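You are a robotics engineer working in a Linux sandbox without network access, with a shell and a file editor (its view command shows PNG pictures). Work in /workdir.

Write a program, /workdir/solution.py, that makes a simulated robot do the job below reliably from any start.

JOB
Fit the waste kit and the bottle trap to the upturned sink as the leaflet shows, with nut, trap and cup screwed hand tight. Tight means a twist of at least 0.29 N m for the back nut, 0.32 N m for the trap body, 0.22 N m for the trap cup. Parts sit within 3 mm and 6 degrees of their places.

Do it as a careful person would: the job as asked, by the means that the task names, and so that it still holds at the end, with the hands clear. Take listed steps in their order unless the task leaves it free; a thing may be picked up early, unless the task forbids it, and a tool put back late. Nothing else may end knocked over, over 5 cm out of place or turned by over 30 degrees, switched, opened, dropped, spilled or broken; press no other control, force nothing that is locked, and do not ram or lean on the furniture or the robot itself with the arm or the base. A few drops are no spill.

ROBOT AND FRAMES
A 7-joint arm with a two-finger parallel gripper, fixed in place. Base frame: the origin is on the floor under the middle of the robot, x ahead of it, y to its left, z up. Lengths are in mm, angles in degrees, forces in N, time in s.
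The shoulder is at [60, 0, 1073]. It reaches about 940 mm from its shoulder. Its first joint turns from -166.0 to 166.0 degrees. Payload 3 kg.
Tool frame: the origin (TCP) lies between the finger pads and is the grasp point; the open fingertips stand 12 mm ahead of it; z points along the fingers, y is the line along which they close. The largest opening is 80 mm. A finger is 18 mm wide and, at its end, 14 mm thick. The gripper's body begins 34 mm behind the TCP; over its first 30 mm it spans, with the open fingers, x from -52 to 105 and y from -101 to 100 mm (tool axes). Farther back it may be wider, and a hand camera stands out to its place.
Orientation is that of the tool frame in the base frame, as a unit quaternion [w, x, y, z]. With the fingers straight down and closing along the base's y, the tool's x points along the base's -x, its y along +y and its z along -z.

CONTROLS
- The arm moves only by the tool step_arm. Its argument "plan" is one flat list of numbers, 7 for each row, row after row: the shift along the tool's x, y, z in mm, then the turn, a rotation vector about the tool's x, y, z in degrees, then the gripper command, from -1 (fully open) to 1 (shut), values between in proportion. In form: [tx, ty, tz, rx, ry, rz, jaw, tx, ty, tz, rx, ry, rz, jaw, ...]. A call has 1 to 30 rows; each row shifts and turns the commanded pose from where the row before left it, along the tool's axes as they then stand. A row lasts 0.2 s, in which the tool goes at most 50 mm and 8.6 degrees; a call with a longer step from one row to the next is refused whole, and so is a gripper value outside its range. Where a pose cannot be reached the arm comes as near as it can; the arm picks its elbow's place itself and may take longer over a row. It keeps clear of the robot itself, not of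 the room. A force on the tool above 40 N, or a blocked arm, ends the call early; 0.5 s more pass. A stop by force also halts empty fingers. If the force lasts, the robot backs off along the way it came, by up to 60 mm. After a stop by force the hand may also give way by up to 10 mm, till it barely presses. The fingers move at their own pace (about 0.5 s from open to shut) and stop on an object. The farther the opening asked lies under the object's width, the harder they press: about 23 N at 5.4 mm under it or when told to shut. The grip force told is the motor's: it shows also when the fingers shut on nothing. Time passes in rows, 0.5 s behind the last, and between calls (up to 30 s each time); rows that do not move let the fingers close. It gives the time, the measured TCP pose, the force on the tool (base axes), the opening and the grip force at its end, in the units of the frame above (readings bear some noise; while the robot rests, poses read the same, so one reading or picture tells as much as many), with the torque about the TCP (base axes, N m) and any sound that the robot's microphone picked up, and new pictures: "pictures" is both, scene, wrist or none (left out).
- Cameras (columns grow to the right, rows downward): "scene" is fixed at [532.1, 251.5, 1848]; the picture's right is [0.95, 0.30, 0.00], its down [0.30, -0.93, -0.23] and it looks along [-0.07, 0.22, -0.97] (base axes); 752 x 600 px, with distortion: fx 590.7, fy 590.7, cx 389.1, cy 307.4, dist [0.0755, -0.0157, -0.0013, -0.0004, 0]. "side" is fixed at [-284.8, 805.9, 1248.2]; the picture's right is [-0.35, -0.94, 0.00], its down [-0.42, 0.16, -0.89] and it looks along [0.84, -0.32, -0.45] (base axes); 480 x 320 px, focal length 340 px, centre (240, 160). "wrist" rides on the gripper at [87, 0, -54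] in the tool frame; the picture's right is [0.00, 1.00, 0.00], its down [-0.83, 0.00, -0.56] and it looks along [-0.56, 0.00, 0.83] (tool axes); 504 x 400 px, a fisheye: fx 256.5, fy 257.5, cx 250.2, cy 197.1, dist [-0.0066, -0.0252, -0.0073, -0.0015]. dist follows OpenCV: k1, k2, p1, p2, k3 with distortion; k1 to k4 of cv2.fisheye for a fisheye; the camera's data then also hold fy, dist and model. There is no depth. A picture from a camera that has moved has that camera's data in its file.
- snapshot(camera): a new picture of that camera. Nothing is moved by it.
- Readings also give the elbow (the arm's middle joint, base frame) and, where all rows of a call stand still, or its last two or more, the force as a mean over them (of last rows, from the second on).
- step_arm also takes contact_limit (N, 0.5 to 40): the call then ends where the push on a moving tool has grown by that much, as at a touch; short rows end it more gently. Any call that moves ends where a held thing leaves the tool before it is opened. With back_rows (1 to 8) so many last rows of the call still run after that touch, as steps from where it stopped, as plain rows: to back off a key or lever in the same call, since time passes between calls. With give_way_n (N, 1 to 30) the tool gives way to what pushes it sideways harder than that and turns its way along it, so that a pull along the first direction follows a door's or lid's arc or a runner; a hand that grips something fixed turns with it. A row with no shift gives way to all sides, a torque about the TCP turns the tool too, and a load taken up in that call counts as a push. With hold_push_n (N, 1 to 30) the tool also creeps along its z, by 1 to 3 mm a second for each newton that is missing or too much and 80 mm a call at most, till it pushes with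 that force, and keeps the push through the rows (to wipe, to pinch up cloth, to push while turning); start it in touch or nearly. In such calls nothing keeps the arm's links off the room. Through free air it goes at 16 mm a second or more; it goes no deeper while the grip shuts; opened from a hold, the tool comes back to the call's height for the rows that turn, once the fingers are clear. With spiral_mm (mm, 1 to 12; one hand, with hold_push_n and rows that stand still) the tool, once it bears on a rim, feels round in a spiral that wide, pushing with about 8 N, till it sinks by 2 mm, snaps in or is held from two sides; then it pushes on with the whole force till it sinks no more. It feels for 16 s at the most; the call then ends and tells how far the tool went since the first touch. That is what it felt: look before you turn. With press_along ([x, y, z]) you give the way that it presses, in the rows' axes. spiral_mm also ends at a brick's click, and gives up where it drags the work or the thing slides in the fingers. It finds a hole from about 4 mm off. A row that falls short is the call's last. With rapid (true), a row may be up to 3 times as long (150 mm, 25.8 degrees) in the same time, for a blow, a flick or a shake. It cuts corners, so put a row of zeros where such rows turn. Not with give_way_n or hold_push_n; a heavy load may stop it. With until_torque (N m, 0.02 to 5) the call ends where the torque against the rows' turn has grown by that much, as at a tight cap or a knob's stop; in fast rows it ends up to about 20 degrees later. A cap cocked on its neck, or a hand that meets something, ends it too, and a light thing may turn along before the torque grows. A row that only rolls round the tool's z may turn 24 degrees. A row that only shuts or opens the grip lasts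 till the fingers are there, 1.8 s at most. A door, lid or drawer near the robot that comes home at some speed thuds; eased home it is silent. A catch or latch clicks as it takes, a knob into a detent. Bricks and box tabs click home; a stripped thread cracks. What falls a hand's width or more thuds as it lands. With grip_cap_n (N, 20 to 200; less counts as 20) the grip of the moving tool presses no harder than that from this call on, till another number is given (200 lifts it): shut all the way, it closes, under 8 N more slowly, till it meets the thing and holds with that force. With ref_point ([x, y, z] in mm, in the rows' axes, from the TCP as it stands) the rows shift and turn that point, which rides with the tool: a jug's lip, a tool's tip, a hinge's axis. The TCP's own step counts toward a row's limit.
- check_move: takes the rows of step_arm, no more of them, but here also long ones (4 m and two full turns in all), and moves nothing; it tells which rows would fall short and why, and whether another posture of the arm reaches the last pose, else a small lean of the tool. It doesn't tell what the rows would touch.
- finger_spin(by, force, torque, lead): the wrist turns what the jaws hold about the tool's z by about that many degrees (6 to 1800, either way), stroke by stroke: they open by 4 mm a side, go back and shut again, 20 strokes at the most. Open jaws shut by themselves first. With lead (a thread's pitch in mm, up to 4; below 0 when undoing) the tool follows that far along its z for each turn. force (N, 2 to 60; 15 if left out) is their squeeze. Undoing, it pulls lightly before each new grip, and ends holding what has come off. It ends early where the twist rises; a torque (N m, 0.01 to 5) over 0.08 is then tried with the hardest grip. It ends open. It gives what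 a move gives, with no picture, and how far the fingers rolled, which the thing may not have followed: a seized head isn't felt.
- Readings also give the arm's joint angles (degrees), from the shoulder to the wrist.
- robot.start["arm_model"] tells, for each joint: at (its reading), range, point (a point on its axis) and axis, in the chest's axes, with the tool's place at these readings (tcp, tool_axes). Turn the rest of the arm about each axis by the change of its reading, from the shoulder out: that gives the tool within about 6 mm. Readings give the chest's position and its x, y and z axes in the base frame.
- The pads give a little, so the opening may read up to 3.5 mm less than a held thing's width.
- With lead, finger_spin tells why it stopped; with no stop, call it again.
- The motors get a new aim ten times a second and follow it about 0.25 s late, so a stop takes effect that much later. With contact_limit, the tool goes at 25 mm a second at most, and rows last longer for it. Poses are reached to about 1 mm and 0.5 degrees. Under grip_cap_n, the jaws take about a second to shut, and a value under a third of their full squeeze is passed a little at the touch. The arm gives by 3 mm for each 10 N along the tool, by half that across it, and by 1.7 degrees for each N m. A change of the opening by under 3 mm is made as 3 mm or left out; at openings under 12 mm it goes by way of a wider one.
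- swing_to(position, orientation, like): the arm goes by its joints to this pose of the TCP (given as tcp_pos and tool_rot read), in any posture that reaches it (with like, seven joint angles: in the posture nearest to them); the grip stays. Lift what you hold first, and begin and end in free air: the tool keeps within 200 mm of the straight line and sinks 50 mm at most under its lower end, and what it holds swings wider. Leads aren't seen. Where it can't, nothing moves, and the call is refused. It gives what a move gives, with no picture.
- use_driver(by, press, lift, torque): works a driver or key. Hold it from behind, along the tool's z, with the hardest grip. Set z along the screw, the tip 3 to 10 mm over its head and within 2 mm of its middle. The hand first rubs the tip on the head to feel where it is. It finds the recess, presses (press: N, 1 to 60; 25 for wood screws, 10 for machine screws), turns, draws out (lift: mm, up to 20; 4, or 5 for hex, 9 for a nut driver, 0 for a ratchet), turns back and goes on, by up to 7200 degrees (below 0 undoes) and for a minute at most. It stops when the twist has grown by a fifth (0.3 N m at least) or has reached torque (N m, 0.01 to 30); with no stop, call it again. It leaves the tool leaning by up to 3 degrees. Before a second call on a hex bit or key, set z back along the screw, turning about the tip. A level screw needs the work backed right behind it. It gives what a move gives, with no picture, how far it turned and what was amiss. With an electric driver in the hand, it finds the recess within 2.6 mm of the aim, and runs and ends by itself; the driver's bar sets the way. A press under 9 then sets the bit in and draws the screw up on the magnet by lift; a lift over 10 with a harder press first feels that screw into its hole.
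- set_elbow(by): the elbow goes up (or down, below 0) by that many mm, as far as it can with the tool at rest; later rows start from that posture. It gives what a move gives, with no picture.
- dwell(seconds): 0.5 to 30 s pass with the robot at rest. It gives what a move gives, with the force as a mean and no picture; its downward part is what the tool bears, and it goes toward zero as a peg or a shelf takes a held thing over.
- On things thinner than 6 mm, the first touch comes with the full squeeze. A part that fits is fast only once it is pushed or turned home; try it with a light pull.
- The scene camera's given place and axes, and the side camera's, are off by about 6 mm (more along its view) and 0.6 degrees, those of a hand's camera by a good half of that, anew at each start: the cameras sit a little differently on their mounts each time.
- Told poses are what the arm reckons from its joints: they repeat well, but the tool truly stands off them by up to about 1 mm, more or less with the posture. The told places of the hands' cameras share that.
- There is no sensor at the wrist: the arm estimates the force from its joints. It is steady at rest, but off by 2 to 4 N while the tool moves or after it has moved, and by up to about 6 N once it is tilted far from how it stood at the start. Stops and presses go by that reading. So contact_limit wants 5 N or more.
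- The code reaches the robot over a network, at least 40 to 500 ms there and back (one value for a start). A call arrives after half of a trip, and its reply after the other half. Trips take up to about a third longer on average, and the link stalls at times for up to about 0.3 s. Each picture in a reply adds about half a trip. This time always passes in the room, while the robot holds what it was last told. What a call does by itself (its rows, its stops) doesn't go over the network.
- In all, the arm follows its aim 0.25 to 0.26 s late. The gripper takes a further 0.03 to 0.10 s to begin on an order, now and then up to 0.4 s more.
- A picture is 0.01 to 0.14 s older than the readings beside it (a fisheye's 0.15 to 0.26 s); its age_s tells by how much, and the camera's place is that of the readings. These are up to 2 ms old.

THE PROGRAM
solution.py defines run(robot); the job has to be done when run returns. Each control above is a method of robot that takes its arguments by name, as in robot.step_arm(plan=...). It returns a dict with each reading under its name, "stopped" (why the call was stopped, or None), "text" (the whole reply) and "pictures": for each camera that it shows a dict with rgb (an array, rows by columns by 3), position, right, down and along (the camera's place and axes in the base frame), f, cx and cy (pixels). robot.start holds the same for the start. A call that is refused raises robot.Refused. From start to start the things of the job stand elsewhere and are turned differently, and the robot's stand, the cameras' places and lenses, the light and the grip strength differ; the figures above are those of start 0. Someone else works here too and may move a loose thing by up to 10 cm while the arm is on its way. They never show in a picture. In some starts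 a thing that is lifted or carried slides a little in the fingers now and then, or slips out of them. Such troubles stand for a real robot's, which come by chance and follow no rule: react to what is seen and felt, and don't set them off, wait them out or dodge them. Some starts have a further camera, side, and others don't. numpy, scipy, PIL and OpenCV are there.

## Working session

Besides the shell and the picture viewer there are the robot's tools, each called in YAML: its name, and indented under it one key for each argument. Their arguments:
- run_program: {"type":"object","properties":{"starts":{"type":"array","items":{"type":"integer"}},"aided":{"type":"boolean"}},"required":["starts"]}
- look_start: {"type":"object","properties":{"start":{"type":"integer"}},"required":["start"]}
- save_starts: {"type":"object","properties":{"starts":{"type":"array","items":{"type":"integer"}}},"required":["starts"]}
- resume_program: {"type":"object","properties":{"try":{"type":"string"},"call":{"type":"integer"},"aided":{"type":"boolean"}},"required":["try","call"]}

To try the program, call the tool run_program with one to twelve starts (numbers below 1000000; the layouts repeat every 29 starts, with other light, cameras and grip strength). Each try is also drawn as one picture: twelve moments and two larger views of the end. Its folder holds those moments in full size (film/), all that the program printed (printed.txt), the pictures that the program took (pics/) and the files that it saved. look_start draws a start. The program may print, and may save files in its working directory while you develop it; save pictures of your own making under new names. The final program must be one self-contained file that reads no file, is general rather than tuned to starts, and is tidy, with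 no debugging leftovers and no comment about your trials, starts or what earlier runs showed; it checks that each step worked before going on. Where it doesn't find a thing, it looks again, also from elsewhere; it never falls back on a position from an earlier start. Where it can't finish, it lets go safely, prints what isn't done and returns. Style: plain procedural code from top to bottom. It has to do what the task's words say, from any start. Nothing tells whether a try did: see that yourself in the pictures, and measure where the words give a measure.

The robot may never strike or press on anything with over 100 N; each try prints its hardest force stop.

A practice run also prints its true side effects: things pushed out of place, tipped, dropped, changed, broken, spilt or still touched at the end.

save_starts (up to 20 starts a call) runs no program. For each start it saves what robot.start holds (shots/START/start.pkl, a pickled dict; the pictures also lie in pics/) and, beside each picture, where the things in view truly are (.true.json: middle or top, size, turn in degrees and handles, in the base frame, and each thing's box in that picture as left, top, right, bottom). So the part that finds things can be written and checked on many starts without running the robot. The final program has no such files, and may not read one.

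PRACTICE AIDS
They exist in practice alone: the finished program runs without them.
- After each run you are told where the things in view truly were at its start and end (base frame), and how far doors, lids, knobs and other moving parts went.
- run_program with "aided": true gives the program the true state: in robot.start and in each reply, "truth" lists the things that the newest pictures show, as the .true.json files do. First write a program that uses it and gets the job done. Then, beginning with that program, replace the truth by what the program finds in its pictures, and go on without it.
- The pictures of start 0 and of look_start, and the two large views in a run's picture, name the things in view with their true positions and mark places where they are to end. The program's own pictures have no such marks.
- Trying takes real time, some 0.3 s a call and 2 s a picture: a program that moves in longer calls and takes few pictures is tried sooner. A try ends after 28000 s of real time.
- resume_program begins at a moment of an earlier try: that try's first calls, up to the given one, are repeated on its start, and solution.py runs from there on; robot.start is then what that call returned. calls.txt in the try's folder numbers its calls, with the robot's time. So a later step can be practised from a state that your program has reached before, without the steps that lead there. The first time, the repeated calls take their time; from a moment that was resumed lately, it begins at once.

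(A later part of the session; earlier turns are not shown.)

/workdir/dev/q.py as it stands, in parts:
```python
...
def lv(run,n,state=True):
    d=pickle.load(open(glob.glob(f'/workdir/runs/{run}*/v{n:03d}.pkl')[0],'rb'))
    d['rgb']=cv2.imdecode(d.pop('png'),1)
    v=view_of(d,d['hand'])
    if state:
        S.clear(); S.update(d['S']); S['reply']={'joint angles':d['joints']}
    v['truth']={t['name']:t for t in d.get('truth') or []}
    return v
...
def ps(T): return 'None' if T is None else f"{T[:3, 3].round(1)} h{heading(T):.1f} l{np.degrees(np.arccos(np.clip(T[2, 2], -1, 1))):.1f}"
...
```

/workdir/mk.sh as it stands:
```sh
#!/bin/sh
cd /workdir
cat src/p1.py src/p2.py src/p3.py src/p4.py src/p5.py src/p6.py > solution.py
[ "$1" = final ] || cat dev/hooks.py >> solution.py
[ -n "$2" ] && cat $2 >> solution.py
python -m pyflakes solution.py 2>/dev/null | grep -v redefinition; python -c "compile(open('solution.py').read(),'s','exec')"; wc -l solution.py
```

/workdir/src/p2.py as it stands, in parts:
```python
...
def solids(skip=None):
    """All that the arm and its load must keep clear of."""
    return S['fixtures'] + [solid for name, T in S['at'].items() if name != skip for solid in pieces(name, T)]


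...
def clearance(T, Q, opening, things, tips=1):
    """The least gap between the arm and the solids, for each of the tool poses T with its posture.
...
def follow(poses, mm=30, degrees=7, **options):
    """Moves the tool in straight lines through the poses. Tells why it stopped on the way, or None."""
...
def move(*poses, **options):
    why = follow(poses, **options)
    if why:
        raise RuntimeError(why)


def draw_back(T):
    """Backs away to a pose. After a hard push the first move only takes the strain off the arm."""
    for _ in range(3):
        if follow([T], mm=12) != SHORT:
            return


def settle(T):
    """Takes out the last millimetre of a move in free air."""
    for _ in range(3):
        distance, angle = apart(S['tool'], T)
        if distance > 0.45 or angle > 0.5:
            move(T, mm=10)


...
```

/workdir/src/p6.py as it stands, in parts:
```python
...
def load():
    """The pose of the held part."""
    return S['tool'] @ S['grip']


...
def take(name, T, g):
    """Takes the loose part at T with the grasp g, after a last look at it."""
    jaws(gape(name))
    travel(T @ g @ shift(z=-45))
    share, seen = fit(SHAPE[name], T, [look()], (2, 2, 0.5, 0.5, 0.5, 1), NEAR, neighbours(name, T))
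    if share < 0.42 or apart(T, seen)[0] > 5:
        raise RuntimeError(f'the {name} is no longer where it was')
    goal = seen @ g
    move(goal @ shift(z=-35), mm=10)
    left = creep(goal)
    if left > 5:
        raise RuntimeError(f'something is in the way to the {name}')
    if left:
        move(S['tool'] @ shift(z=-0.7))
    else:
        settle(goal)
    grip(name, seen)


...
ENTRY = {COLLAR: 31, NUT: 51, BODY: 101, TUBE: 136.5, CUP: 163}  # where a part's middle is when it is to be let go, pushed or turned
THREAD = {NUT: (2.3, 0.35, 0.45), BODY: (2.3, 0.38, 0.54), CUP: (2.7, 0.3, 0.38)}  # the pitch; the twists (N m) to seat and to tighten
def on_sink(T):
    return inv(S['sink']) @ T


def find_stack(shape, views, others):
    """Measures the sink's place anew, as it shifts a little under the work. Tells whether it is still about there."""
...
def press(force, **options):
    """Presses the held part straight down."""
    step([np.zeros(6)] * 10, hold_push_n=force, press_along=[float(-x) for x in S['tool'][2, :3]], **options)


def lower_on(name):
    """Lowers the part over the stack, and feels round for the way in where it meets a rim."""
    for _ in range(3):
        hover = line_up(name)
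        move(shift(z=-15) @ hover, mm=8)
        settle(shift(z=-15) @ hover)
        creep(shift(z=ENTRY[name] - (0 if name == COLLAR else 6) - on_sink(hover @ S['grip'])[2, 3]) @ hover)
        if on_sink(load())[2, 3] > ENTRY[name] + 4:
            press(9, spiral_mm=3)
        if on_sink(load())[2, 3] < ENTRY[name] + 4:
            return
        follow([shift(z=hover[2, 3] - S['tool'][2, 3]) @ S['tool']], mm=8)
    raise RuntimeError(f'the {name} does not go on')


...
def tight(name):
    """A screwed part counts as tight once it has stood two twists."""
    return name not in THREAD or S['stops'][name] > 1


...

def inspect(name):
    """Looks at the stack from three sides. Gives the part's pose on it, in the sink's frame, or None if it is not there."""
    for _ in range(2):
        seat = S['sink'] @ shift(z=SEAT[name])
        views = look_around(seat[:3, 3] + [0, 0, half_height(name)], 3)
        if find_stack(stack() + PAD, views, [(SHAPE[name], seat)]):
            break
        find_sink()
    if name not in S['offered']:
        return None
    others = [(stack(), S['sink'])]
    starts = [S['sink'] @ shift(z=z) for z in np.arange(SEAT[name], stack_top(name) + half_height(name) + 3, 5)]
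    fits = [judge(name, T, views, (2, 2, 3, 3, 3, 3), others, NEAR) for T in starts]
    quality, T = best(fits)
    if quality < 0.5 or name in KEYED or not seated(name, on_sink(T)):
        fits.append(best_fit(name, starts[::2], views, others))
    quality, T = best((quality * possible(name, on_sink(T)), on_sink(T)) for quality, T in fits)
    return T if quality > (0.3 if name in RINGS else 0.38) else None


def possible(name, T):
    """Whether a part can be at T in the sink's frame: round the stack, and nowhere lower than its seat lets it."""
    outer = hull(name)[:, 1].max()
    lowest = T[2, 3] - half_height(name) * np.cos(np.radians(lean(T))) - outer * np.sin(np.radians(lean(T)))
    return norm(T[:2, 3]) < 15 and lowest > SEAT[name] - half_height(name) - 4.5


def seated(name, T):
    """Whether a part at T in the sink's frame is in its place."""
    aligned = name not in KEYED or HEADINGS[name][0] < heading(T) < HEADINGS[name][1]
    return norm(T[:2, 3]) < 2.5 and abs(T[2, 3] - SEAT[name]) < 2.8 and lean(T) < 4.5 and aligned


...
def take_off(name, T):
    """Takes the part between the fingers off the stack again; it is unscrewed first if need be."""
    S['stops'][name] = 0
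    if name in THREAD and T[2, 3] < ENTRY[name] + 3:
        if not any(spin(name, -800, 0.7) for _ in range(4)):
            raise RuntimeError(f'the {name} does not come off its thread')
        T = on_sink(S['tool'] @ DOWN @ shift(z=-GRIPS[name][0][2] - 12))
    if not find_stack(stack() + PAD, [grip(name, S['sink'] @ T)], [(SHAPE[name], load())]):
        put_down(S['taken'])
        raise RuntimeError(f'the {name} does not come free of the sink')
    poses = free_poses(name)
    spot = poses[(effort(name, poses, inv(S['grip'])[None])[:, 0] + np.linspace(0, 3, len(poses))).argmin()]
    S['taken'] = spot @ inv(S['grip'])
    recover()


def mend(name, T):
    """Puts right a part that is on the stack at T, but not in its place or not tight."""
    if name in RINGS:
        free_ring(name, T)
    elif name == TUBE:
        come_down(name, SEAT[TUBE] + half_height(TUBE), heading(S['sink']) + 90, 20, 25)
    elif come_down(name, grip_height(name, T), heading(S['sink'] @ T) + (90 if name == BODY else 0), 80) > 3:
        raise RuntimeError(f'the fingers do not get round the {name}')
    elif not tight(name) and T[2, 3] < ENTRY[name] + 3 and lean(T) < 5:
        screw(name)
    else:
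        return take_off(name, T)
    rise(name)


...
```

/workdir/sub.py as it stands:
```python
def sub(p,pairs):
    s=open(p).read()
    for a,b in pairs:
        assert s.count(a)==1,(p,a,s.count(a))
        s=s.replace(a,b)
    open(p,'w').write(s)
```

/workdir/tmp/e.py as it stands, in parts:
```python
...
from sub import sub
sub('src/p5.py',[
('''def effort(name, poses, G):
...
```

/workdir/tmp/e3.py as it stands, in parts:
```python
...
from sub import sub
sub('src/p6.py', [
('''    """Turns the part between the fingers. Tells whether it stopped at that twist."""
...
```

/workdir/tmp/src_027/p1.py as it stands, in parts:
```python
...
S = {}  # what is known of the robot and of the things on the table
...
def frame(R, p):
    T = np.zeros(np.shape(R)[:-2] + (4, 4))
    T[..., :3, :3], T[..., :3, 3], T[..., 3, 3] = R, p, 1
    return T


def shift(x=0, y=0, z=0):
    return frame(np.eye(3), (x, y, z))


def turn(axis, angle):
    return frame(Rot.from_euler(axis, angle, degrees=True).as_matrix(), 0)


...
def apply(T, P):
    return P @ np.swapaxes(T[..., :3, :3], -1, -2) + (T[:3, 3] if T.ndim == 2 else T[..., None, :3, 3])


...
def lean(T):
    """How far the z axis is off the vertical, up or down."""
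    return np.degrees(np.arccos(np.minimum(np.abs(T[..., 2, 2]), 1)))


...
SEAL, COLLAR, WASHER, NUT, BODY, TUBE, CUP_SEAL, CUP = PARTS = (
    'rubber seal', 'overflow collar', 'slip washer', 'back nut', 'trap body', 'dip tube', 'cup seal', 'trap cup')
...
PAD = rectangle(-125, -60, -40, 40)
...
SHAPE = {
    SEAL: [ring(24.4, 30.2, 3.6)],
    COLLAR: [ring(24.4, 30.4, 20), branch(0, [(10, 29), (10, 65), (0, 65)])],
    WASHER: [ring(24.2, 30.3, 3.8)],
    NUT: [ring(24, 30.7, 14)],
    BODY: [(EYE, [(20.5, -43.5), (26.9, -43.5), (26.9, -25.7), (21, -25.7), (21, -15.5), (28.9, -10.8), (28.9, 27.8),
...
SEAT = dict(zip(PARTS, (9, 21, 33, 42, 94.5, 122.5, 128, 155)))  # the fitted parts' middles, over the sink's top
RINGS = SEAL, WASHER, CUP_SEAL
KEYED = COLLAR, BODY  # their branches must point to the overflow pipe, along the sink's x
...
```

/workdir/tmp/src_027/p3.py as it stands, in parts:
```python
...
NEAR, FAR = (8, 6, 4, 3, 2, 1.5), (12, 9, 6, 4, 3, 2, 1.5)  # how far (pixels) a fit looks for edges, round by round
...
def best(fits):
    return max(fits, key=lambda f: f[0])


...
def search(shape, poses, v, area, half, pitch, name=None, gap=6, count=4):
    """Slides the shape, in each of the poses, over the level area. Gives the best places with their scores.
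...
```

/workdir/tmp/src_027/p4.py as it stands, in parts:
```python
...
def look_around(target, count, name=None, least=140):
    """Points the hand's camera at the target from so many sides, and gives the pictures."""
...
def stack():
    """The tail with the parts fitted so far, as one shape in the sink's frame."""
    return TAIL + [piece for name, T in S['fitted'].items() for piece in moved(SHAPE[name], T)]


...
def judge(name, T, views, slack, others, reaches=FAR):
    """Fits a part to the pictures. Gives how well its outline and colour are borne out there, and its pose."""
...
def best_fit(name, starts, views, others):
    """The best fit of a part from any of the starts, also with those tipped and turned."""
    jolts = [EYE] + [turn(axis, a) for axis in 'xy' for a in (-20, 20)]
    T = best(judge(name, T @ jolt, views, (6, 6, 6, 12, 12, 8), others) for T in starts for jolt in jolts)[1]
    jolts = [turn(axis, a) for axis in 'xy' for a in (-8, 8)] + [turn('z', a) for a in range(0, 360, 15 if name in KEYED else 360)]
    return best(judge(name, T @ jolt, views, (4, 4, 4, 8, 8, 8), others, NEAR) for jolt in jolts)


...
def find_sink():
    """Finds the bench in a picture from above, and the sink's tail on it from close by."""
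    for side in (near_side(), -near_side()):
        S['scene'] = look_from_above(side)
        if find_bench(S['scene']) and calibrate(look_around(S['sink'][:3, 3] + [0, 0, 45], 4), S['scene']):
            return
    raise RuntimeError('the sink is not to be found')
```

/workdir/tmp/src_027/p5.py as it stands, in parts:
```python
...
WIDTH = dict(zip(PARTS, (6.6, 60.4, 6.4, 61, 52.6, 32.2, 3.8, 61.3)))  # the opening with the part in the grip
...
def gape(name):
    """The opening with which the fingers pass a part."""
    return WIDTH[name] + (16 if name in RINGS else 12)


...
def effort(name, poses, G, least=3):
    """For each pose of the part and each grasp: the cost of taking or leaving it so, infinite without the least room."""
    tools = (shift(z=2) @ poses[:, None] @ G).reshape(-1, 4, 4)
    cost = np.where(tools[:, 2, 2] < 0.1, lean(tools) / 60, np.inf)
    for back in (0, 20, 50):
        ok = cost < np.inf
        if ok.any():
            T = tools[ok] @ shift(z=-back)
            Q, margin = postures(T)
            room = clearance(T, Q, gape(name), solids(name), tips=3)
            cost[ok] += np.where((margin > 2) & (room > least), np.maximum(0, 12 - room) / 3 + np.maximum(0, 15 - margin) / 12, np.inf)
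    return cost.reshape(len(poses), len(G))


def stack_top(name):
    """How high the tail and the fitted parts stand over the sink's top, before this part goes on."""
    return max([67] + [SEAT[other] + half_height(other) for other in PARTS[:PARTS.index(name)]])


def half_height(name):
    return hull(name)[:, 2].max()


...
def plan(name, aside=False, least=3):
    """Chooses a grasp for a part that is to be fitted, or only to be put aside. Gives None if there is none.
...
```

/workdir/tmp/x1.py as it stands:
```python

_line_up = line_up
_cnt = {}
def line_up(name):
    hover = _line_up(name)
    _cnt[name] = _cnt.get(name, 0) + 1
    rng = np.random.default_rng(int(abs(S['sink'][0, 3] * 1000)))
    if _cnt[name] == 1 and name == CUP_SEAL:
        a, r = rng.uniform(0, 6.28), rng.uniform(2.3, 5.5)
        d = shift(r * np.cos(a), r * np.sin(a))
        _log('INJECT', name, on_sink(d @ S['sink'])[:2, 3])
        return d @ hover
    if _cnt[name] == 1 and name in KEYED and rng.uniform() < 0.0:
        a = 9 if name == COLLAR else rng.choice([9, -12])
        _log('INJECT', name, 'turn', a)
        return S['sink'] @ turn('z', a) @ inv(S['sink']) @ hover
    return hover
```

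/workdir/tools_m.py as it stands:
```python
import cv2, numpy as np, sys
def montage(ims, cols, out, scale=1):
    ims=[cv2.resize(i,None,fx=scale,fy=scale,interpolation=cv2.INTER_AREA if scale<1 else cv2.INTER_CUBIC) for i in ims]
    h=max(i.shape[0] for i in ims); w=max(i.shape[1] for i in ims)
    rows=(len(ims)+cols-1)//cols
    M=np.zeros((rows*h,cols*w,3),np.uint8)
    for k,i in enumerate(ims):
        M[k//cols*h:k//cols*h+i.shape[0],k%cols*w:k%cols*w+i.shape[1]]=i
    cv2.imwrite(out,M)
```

View /workdir/tmp/m.png

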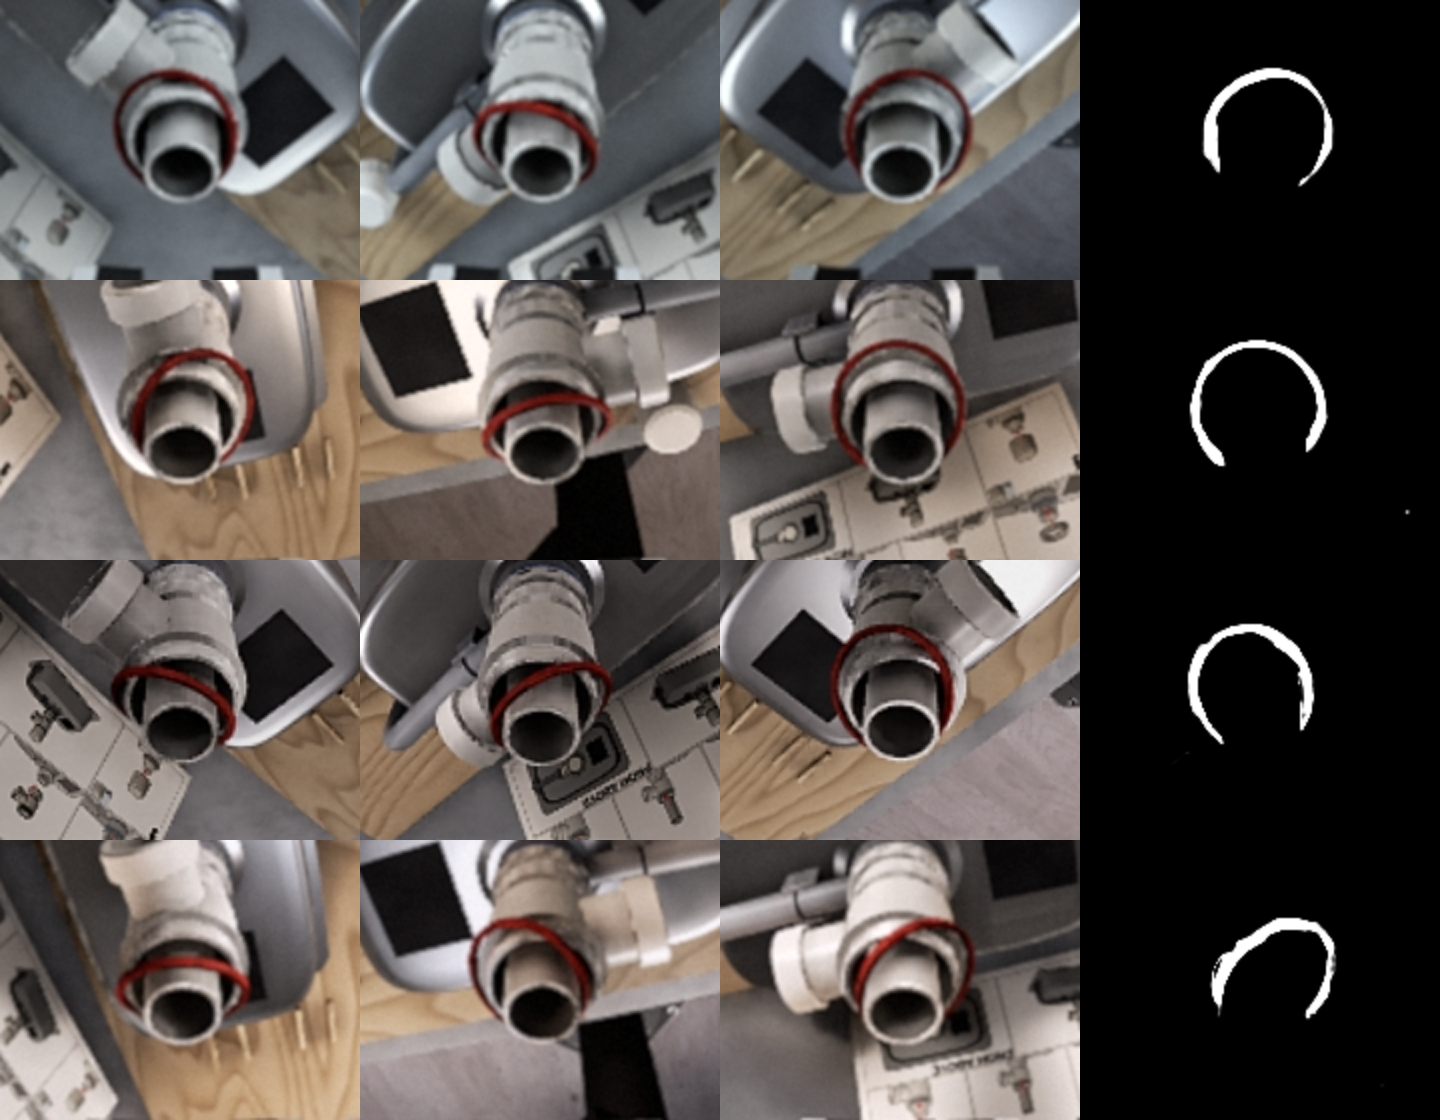

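```bash
cd /workdir && cat > tmp/e4.py <<'EOF'
import sys; sys.path.insert(0,'/workdir')
from sub import sub
s=open('src/p6.py').read()
a=s.index('def inspect(name):'); b=s.index('def seated(name, T):')
s=s[:a]+'''def inspect(name):
    """Looks at the stack from three sides. Gives the part's pose on it, in the sink's frame, or None if it is not there."""
    for _ in range(2):
        seat = S['sink'] @ shift(z=SEAT[name])
        views = look_around(seat[:3, 3] + [0, 0, half_height(name)], 3)
        if find_stack(stack() + PAD, views, [(SHAPE[name], seat)]):
            break
        find_sink()
    if name not in S['offered']:
        return None
    quality, T = fit_on_stack(name, views)
    return T if quality > (0.3 if name in RINGS else 0.38) else None


def fit_on_stack(name, views):
    """The best fit of a part that sits or hangs on the stack: its quality, and its pose in the sink's frame."""
    others = [(stack(), S['sink'])]
    starts = [S['sink'] @ shift(z=z) for z in np.arange(SEAT[name], stack_top(name) + half_height(name) + 3, 5)]
    fits = [judge(name, T, views, (2, 2, 3, 3, 3, 3), others, NEAR) for T in starts]
    quality, T = best(fits)
    if quality < 0.5 or name in KEYED or not seated(name, on_sink(T)):
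        fits.append(best_fit(name, starts[::2], views, others))
    return best((quality * possible(name, on_sink(T)), on_sink(T)) for quality, T in fits)


def possible(name, T):
    """Whether a part can be at T in the sink's frame: round the stack and, unless it is a ring, no lower than its seat."""
    dip = 30 * np.sin(np.radians(lean(T)))
    return norm(T[:2, 3]) < 15 and (name in RINGS or T[2, 3] - dip > SEAT[name] - 5)


'''+s[b:]
open('src/p6.py','w').write(s)
EOF
python tmp/e4.py; cat > dev/t10.py <<'EOF'
exec(open('/workdir/dev/q.py').read())
import re
from multiprocessing import Pool
def one(a):
    run,name,n,line=a
    vs=[lv(run,n-2+k) for k in range(3)]
    find_stack(stack()+PAD,vs,[(SHAPE[name],S['sink']@shift(z=SEAT[name]))])
    t=time.time(); q,T=fit_on_stack(name,vs)
    tr=vs[-1]['truth'].get(name) or vs[0]['truth'].get(name)
    c=apply(inv(S['sink']),np.array(tr['centre'],float)).round(0) if tr else None
    return f"{run[:12]} v{n} {name:12s} q{q:.2f} {ps(T)} seated {seated(name,T)} TRUE {c} t{tr and tr['tilt']} {time.time()-t:.1f}s"
if __name__=='__main__':
    jobs=[]
    for f in sorted(glob.glob(f'/workdir/runs/{sys.argv[1]}*/log.txt')):
        k=0
        for l in open(f):
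            m=re.search(r'inspect (.*?) q.* v(\d+)$',l)
            if m and re.search(sys.argv[2],m.group(1)) and k<int(sys.argv[3]):
                k+=1; jobs.append((f.split('/')[-2],m.group(1),int(m.group(2)),l))
    for r in Pool(2).map(one,jobs): print(r)
EOF
OMP_NUM_THREADS=1 python dev/t10.py 030 'cup seal' 2; grep -h "creep left.*part" runs/0{22,25,27,28,30}*/log.txt | python -c "
import sys,re,collections
d=collections.defaultdict(list)
for l in sys.stdin:
    m=re.search(r'part \[([^\]]*)\]',l); p=[float(x) for x in m.group(1).split()]
    if abs(p[0])<5 and abs(p[1])<5:
        k=min((31,51,101,136.5,163),key=lambda z:abs(z-p[2])); d[k].append(p[2])
for k in sorted(d): print(k,sorted(d[k]))"
```

```text
030_start130 v97 cup seal     q0.46 [ -0.7  -0.5 137.4] h1.0 l21.3 seated False TRUE [ -4.   1. 136.] t16 2.5s
030_start130 v100 cup seal     q0.60 [ -0.3   0.6 128.3] h-0.0 l0.4 seated True TRUE [ -1.   1. 128.] t0 0.5s
030_start131 v79 cup seal     q0.05 [  2.8  -1.2 151.7] h5.1 l26.5 seated False TRUE [265. -74. -90.] t0 2.4s
030_start131 v90 cup seal     q0.62 [  3.9  -1.2 133.7] h-0.1 l18.5 seated False TRUE [  4.  -1. 136.] t19 2.3s
030_start132 v91 cup seal     q0.39 [  1.9   2.2 127.9] h-1.1 l29.4 seated False TRUE [  5.   0. 135.] t23 2.2s
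030_start132 v102 cup seal     q0.57 [  4.7   0.8 132.4] h1.2 l27.1 seated False TRUE [  5.   0. 135.] t23 2.3s
030_start133 v109 cup seal     q0.52 [  0.5  -4.8 129.8] h0.2 l27.2 seated False TRUE [  0.  -7. 134.] t29 2.3s
030_start133 v122 cup seal     q0.30 [ -0.3   0.1 126.9] h0.0 l0.2 seated True TRUE [  0.  -7. 134.] t29 2.3s
030_start134 v78 cup seal     q0.71 [ -0.   -0.3 127.7] h0.0 l0.3 seated True TRUE [  1.  -0. 128.] t0 0.5s
030_start135 v80 cup seal     q0.35 [ -0.1   4.5 125.7] h1.5 l21.3 seated False TRUE [  0.   6. 134.] t31 2.2s
030_start135 v93 cup seal     q0.33 [ -0.8   5.3 129.5] h-0.4 l21.1 seated False TRUE [  0.   6. 134.] t31 2.2s
030_start136 v75 cup seal     q0.44 [ -3.8   3.4 124. ] h-2.1 l30.1 seated False TRUE [ -8.   3. 135.] t28 2.2s
030_start136 v88 cup seal     q0.36 [ -5.6   1.6 130.5] h0.3 l19.8 seated False TRUE [ -8.   2. 135.] t28 2.3s
030_start137 v79 cup seal     q0.69 [  0.3   0.2 128. ] h0.0 l0.5 seated True TRUE [  1.  -1. 128.] t0 0.5s
31 [30.1, 30.2, 30.3, 30.4, 30.4, 30.4, 30.6, 30.8, 30.9, 30.9, 30.9, 31.0, 31.0, 31.0, 31.0, 31.0, 31.0, 31.1, 31.2, 31.3, 31.3, 31.3, 31.3, 31.4, 31.5, 31.6, 32.1, 32.2, 32.3, 32.4, 32.5, 32.5, 32.8, 33.0, 35.8]
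51 [50.3, 50.4, 50.8, 50.8, 50.9, 51.0, 51.0, 51.0, 51.0, 51.0, 51.1, 51.1, 51.1, 51.2, 51.2, 51.2, 51.3, 51.4, 51.4, 51.4, 51.4, 51.5, 51.5, 51.6, 51.7, 51.7, 51.7, 52.6, 54.5, 54.8, 55.0, 55.0, 55.0, 57.4, 57.4, 57.5, 57.5, 57.6, 59.0, 59.7, 59.7, 61.1, 61.2, 61.2, 61.3, 62.0]
101 [100.6, 100.6, 100.6, 100.6, 100.7, 100.7, 100.8, 100.8, 100.9, 100.9, 100.9, 100.9, 100.9, 100.9, 100.9, 100.9, 101.0, 101.0, 101.0, 101.0, 101.0, 101.1, 101.1, 101.1, 101.2, 101.2, 101.2, 101.3, 101.3, 101.3, 101.3, 101.3, 101.4, 101.4, 101.5, 101.8, 102.4]
136.5 [129.3, 129.6, 129.9, 130.0, 130.0, 130.0, 130.3, 130.5, 130.5, 130.5, 130.8, 130.8, 130.9, 130.9, 131.0, 131.2, 132.0, 135.8, 135.9, 136.4, 136.4, 136.5, 136.5, 136.7, 137.6, 138.5]
163 [161.8, 162.1, 162.2, 162.4, 162.6, 162.6, 162.6, 162.8, 162.8, 162.8, 163.3, 163.7, 163.8, 163.9, 166.2, 166.4]
```

```bash
cd /workdir && cat > tmp/e5.py <<'EOF'
import sys; sys.path.insert(0,'/workdir')
from sub import sub
sub('src/p6.py', [
('''    if quality < 0.5 or name in KEYED or not seated(name, on_sink(T)):
        fits.append(best_fit(name, starts[::2], views, others))
    return best((quality * possible(name, on_sink(T)), on_sink(T)) for quality, T in fits)


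def possible(name, T):
    """Whether a part can be at T in the sink's frame: round the stack and, unless it is a ring, no lower than its seat."""
    dip = 30 * np.sin(np.radians(lean(T)))
    return norm(T[:2, 3]) < 15 and (name in RINGS or T[2, 3] - dip > SEAT[name] - 5)
''', '''    if quality < 0.5 or name in KEYED or not seated(name, on_sink(T)):
        fits.append(best_fit(name, starts[::2], views, others))
        hanging = [T @ turn('z', a) @ turn('y', 27) @ shift(6) for T in starts[1::2] for a in range(0, 360, 45) if name in RINGS]
        fits += [judge(name, T, views, (4, 4, 4, 8, 8, 8), others) for T in hanging]
    return best((quality * credible(name, quality, on_sink(T)), on_sink(T)) for quality, T in fits)


def credible(name, quality, T):
    """Whether to believe a fit at T on the stack: a seated ring shows clearly, and no other part dips below its seat."""
    if name in RINGS:
        return norm(T[:2, 3]) < 15 and (quality > 0.45 or lean(T) > 10)
    return norm(T[:2, 3]) < 15 and T[2, 3] - 30 * np.sin(np.radians(lean(T))) > SEAT[name] - 5
'''),
('''        if on_sink(load())[2, 3] > ENTRY[name] + 4:
            press(9, spiral_mm=3)
        if on_sink(load())[2, 3] < ENTRY[name] + 4:
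            return
        follow([shift(z=hover[2, 3] - S['tool'][2, 3]) @ S['tool']], mm=8)
''', '''        if not entered(name, on_sink(load())):
            press(9, spiral_mm=3)
        if entered(name, on_sink(load())):
            return
        draw_back(shift(z=hover[2, 3] - S['tool'][2, 3]) @ S['tool'])
'''),
('''def lower_on(name):''', '''def entered(name, T):
    return T[2, 3] < ENTRY[name] + 2.8


def lower_on(name):'''),
("    if name in THREAD and T[2, 3] < ENTRY[name] + 3:\n", "    if name in THREAD and entered(name, T):\n"),
("elif not tight(name) and T[2, 3] < ENTRY[name] + 3 and lean(T) < 5:", "elif not tight(name) and entered(name, T) and lean(T) < 5:"),
('''        move(S['tool'] @ shift(z=-0.7))
    else:
        settle(goal)
''', '''        move(S['tool'] @ shift(z=-0.7))
'''),
])
sub('src/p5.py', [
('''    for back in (0, 20, 50):
''', '''    for back, opening in ((0, gape(name)), (0, WIDTH[name]), (20, gape(name)), (50, gape(name))):
'''),
("clearance(T, Q, gape(name), solids(name), tips=3)", "clearance(T, Q, opening, solids(name), tips=3)"),
("np.maximum(0, 12 - room) / 3 + np.maximum(0, 15 - margin) / 12", "np.maximum(0, 12 - room) / 4 + np.maximum(0, 15 - margin) / 16"),
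])
EOF
python tmp/e5.py; OMP_NUM_THREADS=1 python dev/t10.py 030 'cup seal' 4 | cut -c1-140; OMP_NUM_THREADS=1 python dev/t10.py 027 'rubber|washer' 3 | cut -c1-140; cat dev/t9.py
```

```text
030_start130 v97 cup seal     q0.53 [ -2.6   1.2 132.5] h179.9 l20.1 seated False TRUE [ -4.   1. 136.] t16 4.3s
030_start130 v100 cup seal     q0.60 [ -0.3   0.6 128.3] h-0.0 l0.4 seated True TRUE [ -1.   1. 128.] t0 0.5s
030_start131 v79 cup seal     q0.05 [  2.8  -1.2 151.7] h5.1 l26.5 seated False TRUE [265. -74. -90.] t0 4.5s
030_start131 v90 cup seal     q0.62 [  3.9  -1.2 133.7] h-0.1 l18.5 seated False TRUE [  4.  -1. 136.] t19 4.5s
030_start131 v93 cup seal     q0.66 [ -0.4   0.4 127.6] h-0.0 l0.4 seated True TRUE [ -1.   1. 128.] t0 0.5s
030_start132 v91 cup seal     q0.70 [  5.6   0.7 134.3] h0.0 l24.4 seated False TRUE [  5.   0. 135.] t23 4.3s
030_start132 v102 cup seal     q0.57 [  5.3   0.8 133.9] h-0.1 l29.1 seated False TRUE [  5.   0. 135.] t23 4.3s
030_start132 v111 cup seal     q0.67 [  5.4   0.7 134.2] h0.0 l24.9 seated False TRUE [  5.   0. 135.] t23 4.3s
030_start132 v120 cup seal     q0.67 [  5.4   0.6 134.2] h0.0 l25.6 seated False TRUE [  5.   0. 135.] t23 4.2s
030_start133 v109 cup seal     q0.67 [  0.6  -6.1 132.5] h-90.3 l33.4 seated False TRUE [  0.  -7. 134.] t29 4.2s
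030_start133 v122 cup seal     q0.53 [  0.6  -5.5 130.9] h-90.0 l23.9 seated False TRUE [  0.  -7. 134.] t29 4.1s
030_start134 v78 cup seal     q0.71 [ -0.   -0.3 127.7] h0.0 l0.3 seated True TRUE [  1.  -0. 128.] t0 0.5s
030_start135 v80 cup seal     q0.64 [ -0.7   6.8 134.4] h90.0 l31.1 seated False TRUE [  0.   6. 134.] t31 4.2s
030_start135 v93 cup seal     q0.73 [ -0.9   7.4 134.2] h89.8 l31.0 seated False TRUE [  0.   6. 134.] t31 4.2s
030_start135 v106 cup seal     q0.74 [ -0.8   7.3 134.6] h89.9 l31.0 seated False TRUE [  1.   6. 134.] t31 4.2s
030_start135 v119 cup seal     q0.70 [ -0.9   7.2 134.6] h89.8 l30.9 seated False TRUE [  0.   6. 134.] t31 4.3s
030_start136 v75 cup seal     q0.44 [ -3.8   3.4 124. ] h-2.1 l30.1 seated False TRUE [ -8.   3. 135.] t28 4.3s
030_start136 v88 cup seal     q0.47 [ -8.2   1.7 133.9] h-179.8 l30.9 seated False TRUE [ -8.   2. 135.] t28 4.2s
030_start136 v101 cup seal     q0.43 [ -8.1   0.8 134.5] h-179.9 l28.9 seated False TRUE [ -8.   2. 135.] t28 4.1s
030_start136 v114 cup seal     q0.44 [ -7.   -0.3 136.3] h-179.7 l31.0 seated False TRUE [ -8.   3. 135.] t28 4.1s
030_start137 v79 cup seal     q0.69 [  0.3   0.2 128. ] h0.0 l0.5 seated True TRUE [  1.  -1. 128.] t0 0.5s
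027_start122 v28 rubber seal  q0.62 [-0.9 -0.1 42.8] h-0.6 l22.5 seated False TRUE [-1. -0. 43.] t21 3.4s
027_start122 v31 rubber seal  q0.85 [-0.3  0.2  6.7] h-0.0 l1.0 seated True TRUE [ 0. -1.  9.] t0 0.4s
027_start123 v28 rubber seal  q0.63 [-0.9 -0.3 43.2] h-1.1 l22.0 seated False TRUE [-2.  1. 43.] t22 3.4s
027_start123 v31 rubber seal  q0.81 [ 0.  -0.1  6.5] h-0.0 l0.9 seated True TRUE [-1.  0.  9.] t0 0.4s
027_start125 v28 rubber seal  q0.66 [-1.3  0.  42.3] h0.1 l21.4 seated False TRUE [-1.  0. 42.] t21 3.4s
027_start125 v31 rubber seal  q0.79 [ 0.4 -0.3  7.6] h0.0 l0.7 seated True TRUE [ 1. -0.  9.] t0 0.4s
027_start125 v45 slip washer  q0.78 [ 0.1  0.2 41.4] h-1.9 l18.2 seated False TRUE [ 1.  0. 42.] t16 2.9s
027_start126 v30 rubber seal  q0.76 [-0.1  1.2 42.2] h0.7 l21.6 seated False TRUE [-1.  1. 42.] t21 3.3s
027_start126 v33 rubber seal  q0.75 [-0.   0.2  8.9] h0.1 l1.1 seated True TRUE [-1. -0.  9.] t0 0.4s
027_start127 v32 rubber seal  q0.64 [-0.7 -2.  56. ] h-1.8 l26.8 seated False TRUE [-1. -3. 56.] t27 3.3s
027_start127 v35 rubber seal  q0.84 [-0.1  0.4  6.9] h0.0 l1.8 seated True TRUE [-0. -1.  9.] t0 0.4s
027_start127 v49 slip washer  q0.69 [-0.1  0.6 32.7] h-0.0 l0.5 seated True TRUE [-1.  0. 33.] t0 0.3s
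027_start128 v32 rubber seal  q0.72 [ 1.5  2.3 56.3] h44.9 l28.2 seated False TRUE [ 2.  2. 56.] t29 3.3s
027_start128 v35 rubber seal  q0.76 [ 0.5 -0.  41.4] h-0.8 l18.5 seated False TRUE [ 1.  0. 42.] t18 3.4s
027_start128 v38 rubber seal  q0.73 [ 0.2 -0.5  8.5] h0.0 l0.9 seated True TRUE [-0. -1.  9.] t0 0.4s
exec(open('/workdir/dev/o.py').read())
S['fitted']={}
def desc(name,T,g,P):
    W=T@g; Q,m=postures(W[None])
    s=f"t{np.degrees(np.arccos(np.clip(-g[2,2],-1,1))):.0f} l{lean(W):.0f} m{m[0]:.0f} r{clearance(W[None],Q,gape(name),solids(name))[0]:.1f} z{g[2,3]:.0f}"
    if P is not None: s+=f" -> {(inv(S['board'])@P)[:2,3].round()} {'up' if P[2,2]>.9 else 'LY' if abs(P[2,2])<.9 else 'DOWN'} l{lean(P@g):.0f} |"
    return s
for run in RUNS[int(sys.argv[1])::2]:
    tr=load_state(run); S['at']=pickle.load(open(run+'/at.pkl','rb'))
    for n in PARTS:
        t0=time.time(); out=''
        try:
            for k in range(4):
                T,g,P=plan(n); out+=' '+desc(n,T,g,P)
                if P is None: break
                S['at'][n]=P
        except RuntimeError as e: out+=' FAIL '+str(e)
        if k or 'FAIL' in out or lean(T@g)>14: print(int(run[-2:])%29,f'{n:16s} {time.time()-t0:.0f}s',out)
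        S['at'][n]=S['sink']@shift(z=SEAT[n])
```

```bash
cd /workdir && python - <<'EOF'
import sys; sys.path.insert(0,'/workdir')
from sub import sub
sub('src/p6.py', [("abs(T[2, 3] - SEAT[name]) < 2.8", "-5 < T[2, 3] - SEAT[name] < 2.8")])
sub('dev/t9.py', [("T,g,P=plan(n); out", "r=plan(n)\n                if r is None: out+=' RELAXED'; r=plan(n,least=-3)\n                if r is None: raise RuntimeError('none')\n                T,g,P=r; out"),
("if k or 'FAIL' in out or lean(T@g)>14:", "if k>1 or 'FAIL' in out or 'RELAX' in out or (n!=BODY and (k or lean(T@g)>14)):")])
EOF
cat dev/o.py | head -30; (OMP_NUM_THREADS=1 python dev/t9.py 0 > tmp/o0.txt 2>&1 & OMP_NUM_THREADS=1 python dev/t9.py 1 > tmp/o1.txt 2>&1; wait); cat tmp/o0.txt tmp/o1.txt | sort -n | cut -c1-170
```

```text
import sys,pickle,glob,json,time
sys.path.insert(0,'/workdir')
from tools_m import montage
import os
for f in ('p1','p2','p3','p4','p5'):
    if os.path.exists(f'/workdir/src/{f}.py'): exec(compile(open(f'/workdir/src/{f}.py').read(),f,'exec'))
if not os.path.exists('/workdir/src/p3.py'): exec(open('/workdir/dev/see2.py').read())
np.set_printoptions(suppress=True, linewidth=200, precision=2)
S.update(mount=np.zeros(6),at={},on={},held=None,off={'wrist':np.zeros(6),'scene':np.zeros(6)})
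learn_arm(pickle.load(open('/workdir/shots/0/start.pkl','rb')))
def lv(f,scene=False):
    d=pickle.load(open(glob.glob(f'/workdir/runs/{f}*.pkl')[0],'rb'))
    v=view_of(d['pic'],None if d['pic']['rgb'].shape[1]>600 else (frame(d['R'],d['p']),d['w']))
    v['truth']={t['name']:t for t in d.get('truth') or []}
    return v
def ortho(v,F,x0,x1,y0,y1,px,grid=10):
    X,Y=np.meshgrid(np.arange(x0,x1,px),np.arange(y1,y0,-px))
    im=sample(v['rgb'],project(v,apply(F,np.dstack([X,Y,0*X]).reshape(-1,3))).reshape(*X.shape,2))[:,:,::-1].copy()
    for x in range(int(np.ceil(x0/grid))*grid,x1,grid):
        for y in range(int(np.ceil(y0/grid))*grid,y1,grid):
            cv2.circle(im,(int((x-x0)/px),int((y1-y)/px)),2 if x%(5*grid)==0 and y%(5*grid)==0 else 0,(0,0,255) if x==0 or y==0 else (0,255,0),-1)
    return im
def lying(side): return turn('y',7)@turn('x',side*86.5)
def true_starts(t):
    n=t['name']; T=shift(*t['centre'])@turn('z',t['yaw'])
    if n==BODY and t['tilt']>30: return [T@lying(s)@shift(x=-15.3) for s in (1,-1)]
    if n==TUBE and t['tilt']>30: return [T@turn('x',90),T@turn('y',90)]
    return [T@shift(x={COLLAR:-17.4,BODY:-15.3}.get(n,0))]
def setup(tr):
    t=tr['sink kit board']; S['board']=shift(*t['centre'][:2],BOARD)@turn('z',t['yaw']); S['sink']=S['board']@shift(0,30,100)
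0 back nut         1s  t0 l23 m20 r2.2 z7
0 slip washer      1s  t15 l15 m10 r1.8 z9
0 trap body        11s  t90 l24 m30 r2.6 z-34 -> [ 340. -120.] LY l22 | t82 l9 m53 r13.6 z44 -> [360. -40.] up l82 | t0 l0 m55 r34.4 z46
8 dip tube         3s  t75 l21 m5 r1.8 z37 -> [-320. -120.] up l75 | t0 l0 m19 r61.5 z36
8 trap body        11s  t90 l8 m38 r15.5 z-34 -> [380.  60.] LY l9 | t60 l34 m6 r5.0 z47 -> [380.  60.] up l60 | t0 l0 m23 r77.0 z46
9 slip washer      1s  t15 l15 m10 r2.1 z9
9 trap cup         1s  t0 l18 m36 r14.1 z8
10 back nut         2s  t38 l38 m12 r1.6 z10 -> [-380.  -40.] up l38 | t0 l0 m42 r2.0 z7
10 dip tube         3s  t23 l23 m60 r11.6 z39 -> [300.  80.] up l23 | t0 l0 m56 r58.3 z36
11 overflow collar  0s  t15 l15 m3 r5.4 z11
11 trap body        10s  t98 l12 m19 r30.2 z-35 -> [360. -40.] LY l14 | t90 l23 m32 r7.1 z42 -> [360. -40.] up l90 | t0 l0 m28 r44.2 z46
12 trap body        11s  t98 l17 m29 r18.8 z-35 -> [300. 100.] LY l13 | t60 l34 m36 r4.4 z47 -> [-380.  120.] up l60 | t0 l0 m24 r77.0 z46
14 back nut         0s  t0 l20 m25 r3.1 z7
14 dip tube         3s  t8 l8 m17 r61.7 z37 -> [380. 120.] up l7 | t0 l0 m24 r61.5 z36
14 rubber seal      1s  t15 l15 m47 r4.7 z9
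19 overflow collar  0s  t15 l15 m15 r4.2 z8
19 trap cup         1s  t0 l19 m49 r14.1 z8
22 dip tube         3s  t90 l14 m22 r1.4 z33 -> [-400. -120.] up l90 | t0 l0 m56 r61.5 z36
23 dip tube         3s  t23 l23 m45 r13.4 z39 -> [340. -20.] up l23 | t0 l0 m45 r34.9 z36
24 trap body        11s  t105 l20 m34 r11.8 z-37 -> [-380.  120.] LY l20 | t68 l29 m17 r6.0 z46 -> [-400.   40.] up l68 | t0 l0 m19 r77.0 z46
24 trap cup         8s  t38 l27 m15 r19.2 z11 -> [380.  60.] up l38 | t0 l0 m24 r21.0 z8
26 rubber seal      1s  t15 l15 m55 r4.5 z9
26 trap cup         1s  t0 l17 m41 r14.7 z8
28 dip tube         2s  t15 l15 m14 r31.0 z38 -> [ 400. -120.] up l15 | t0 l0 m61 r48.4 z36
28 overflow collar  0s  t15 l15 m17 r3.0 z8
```

```bash
cd /workdir && ./mk.sh dev tmp/x1.py
```

```text
1442 solution.py
```

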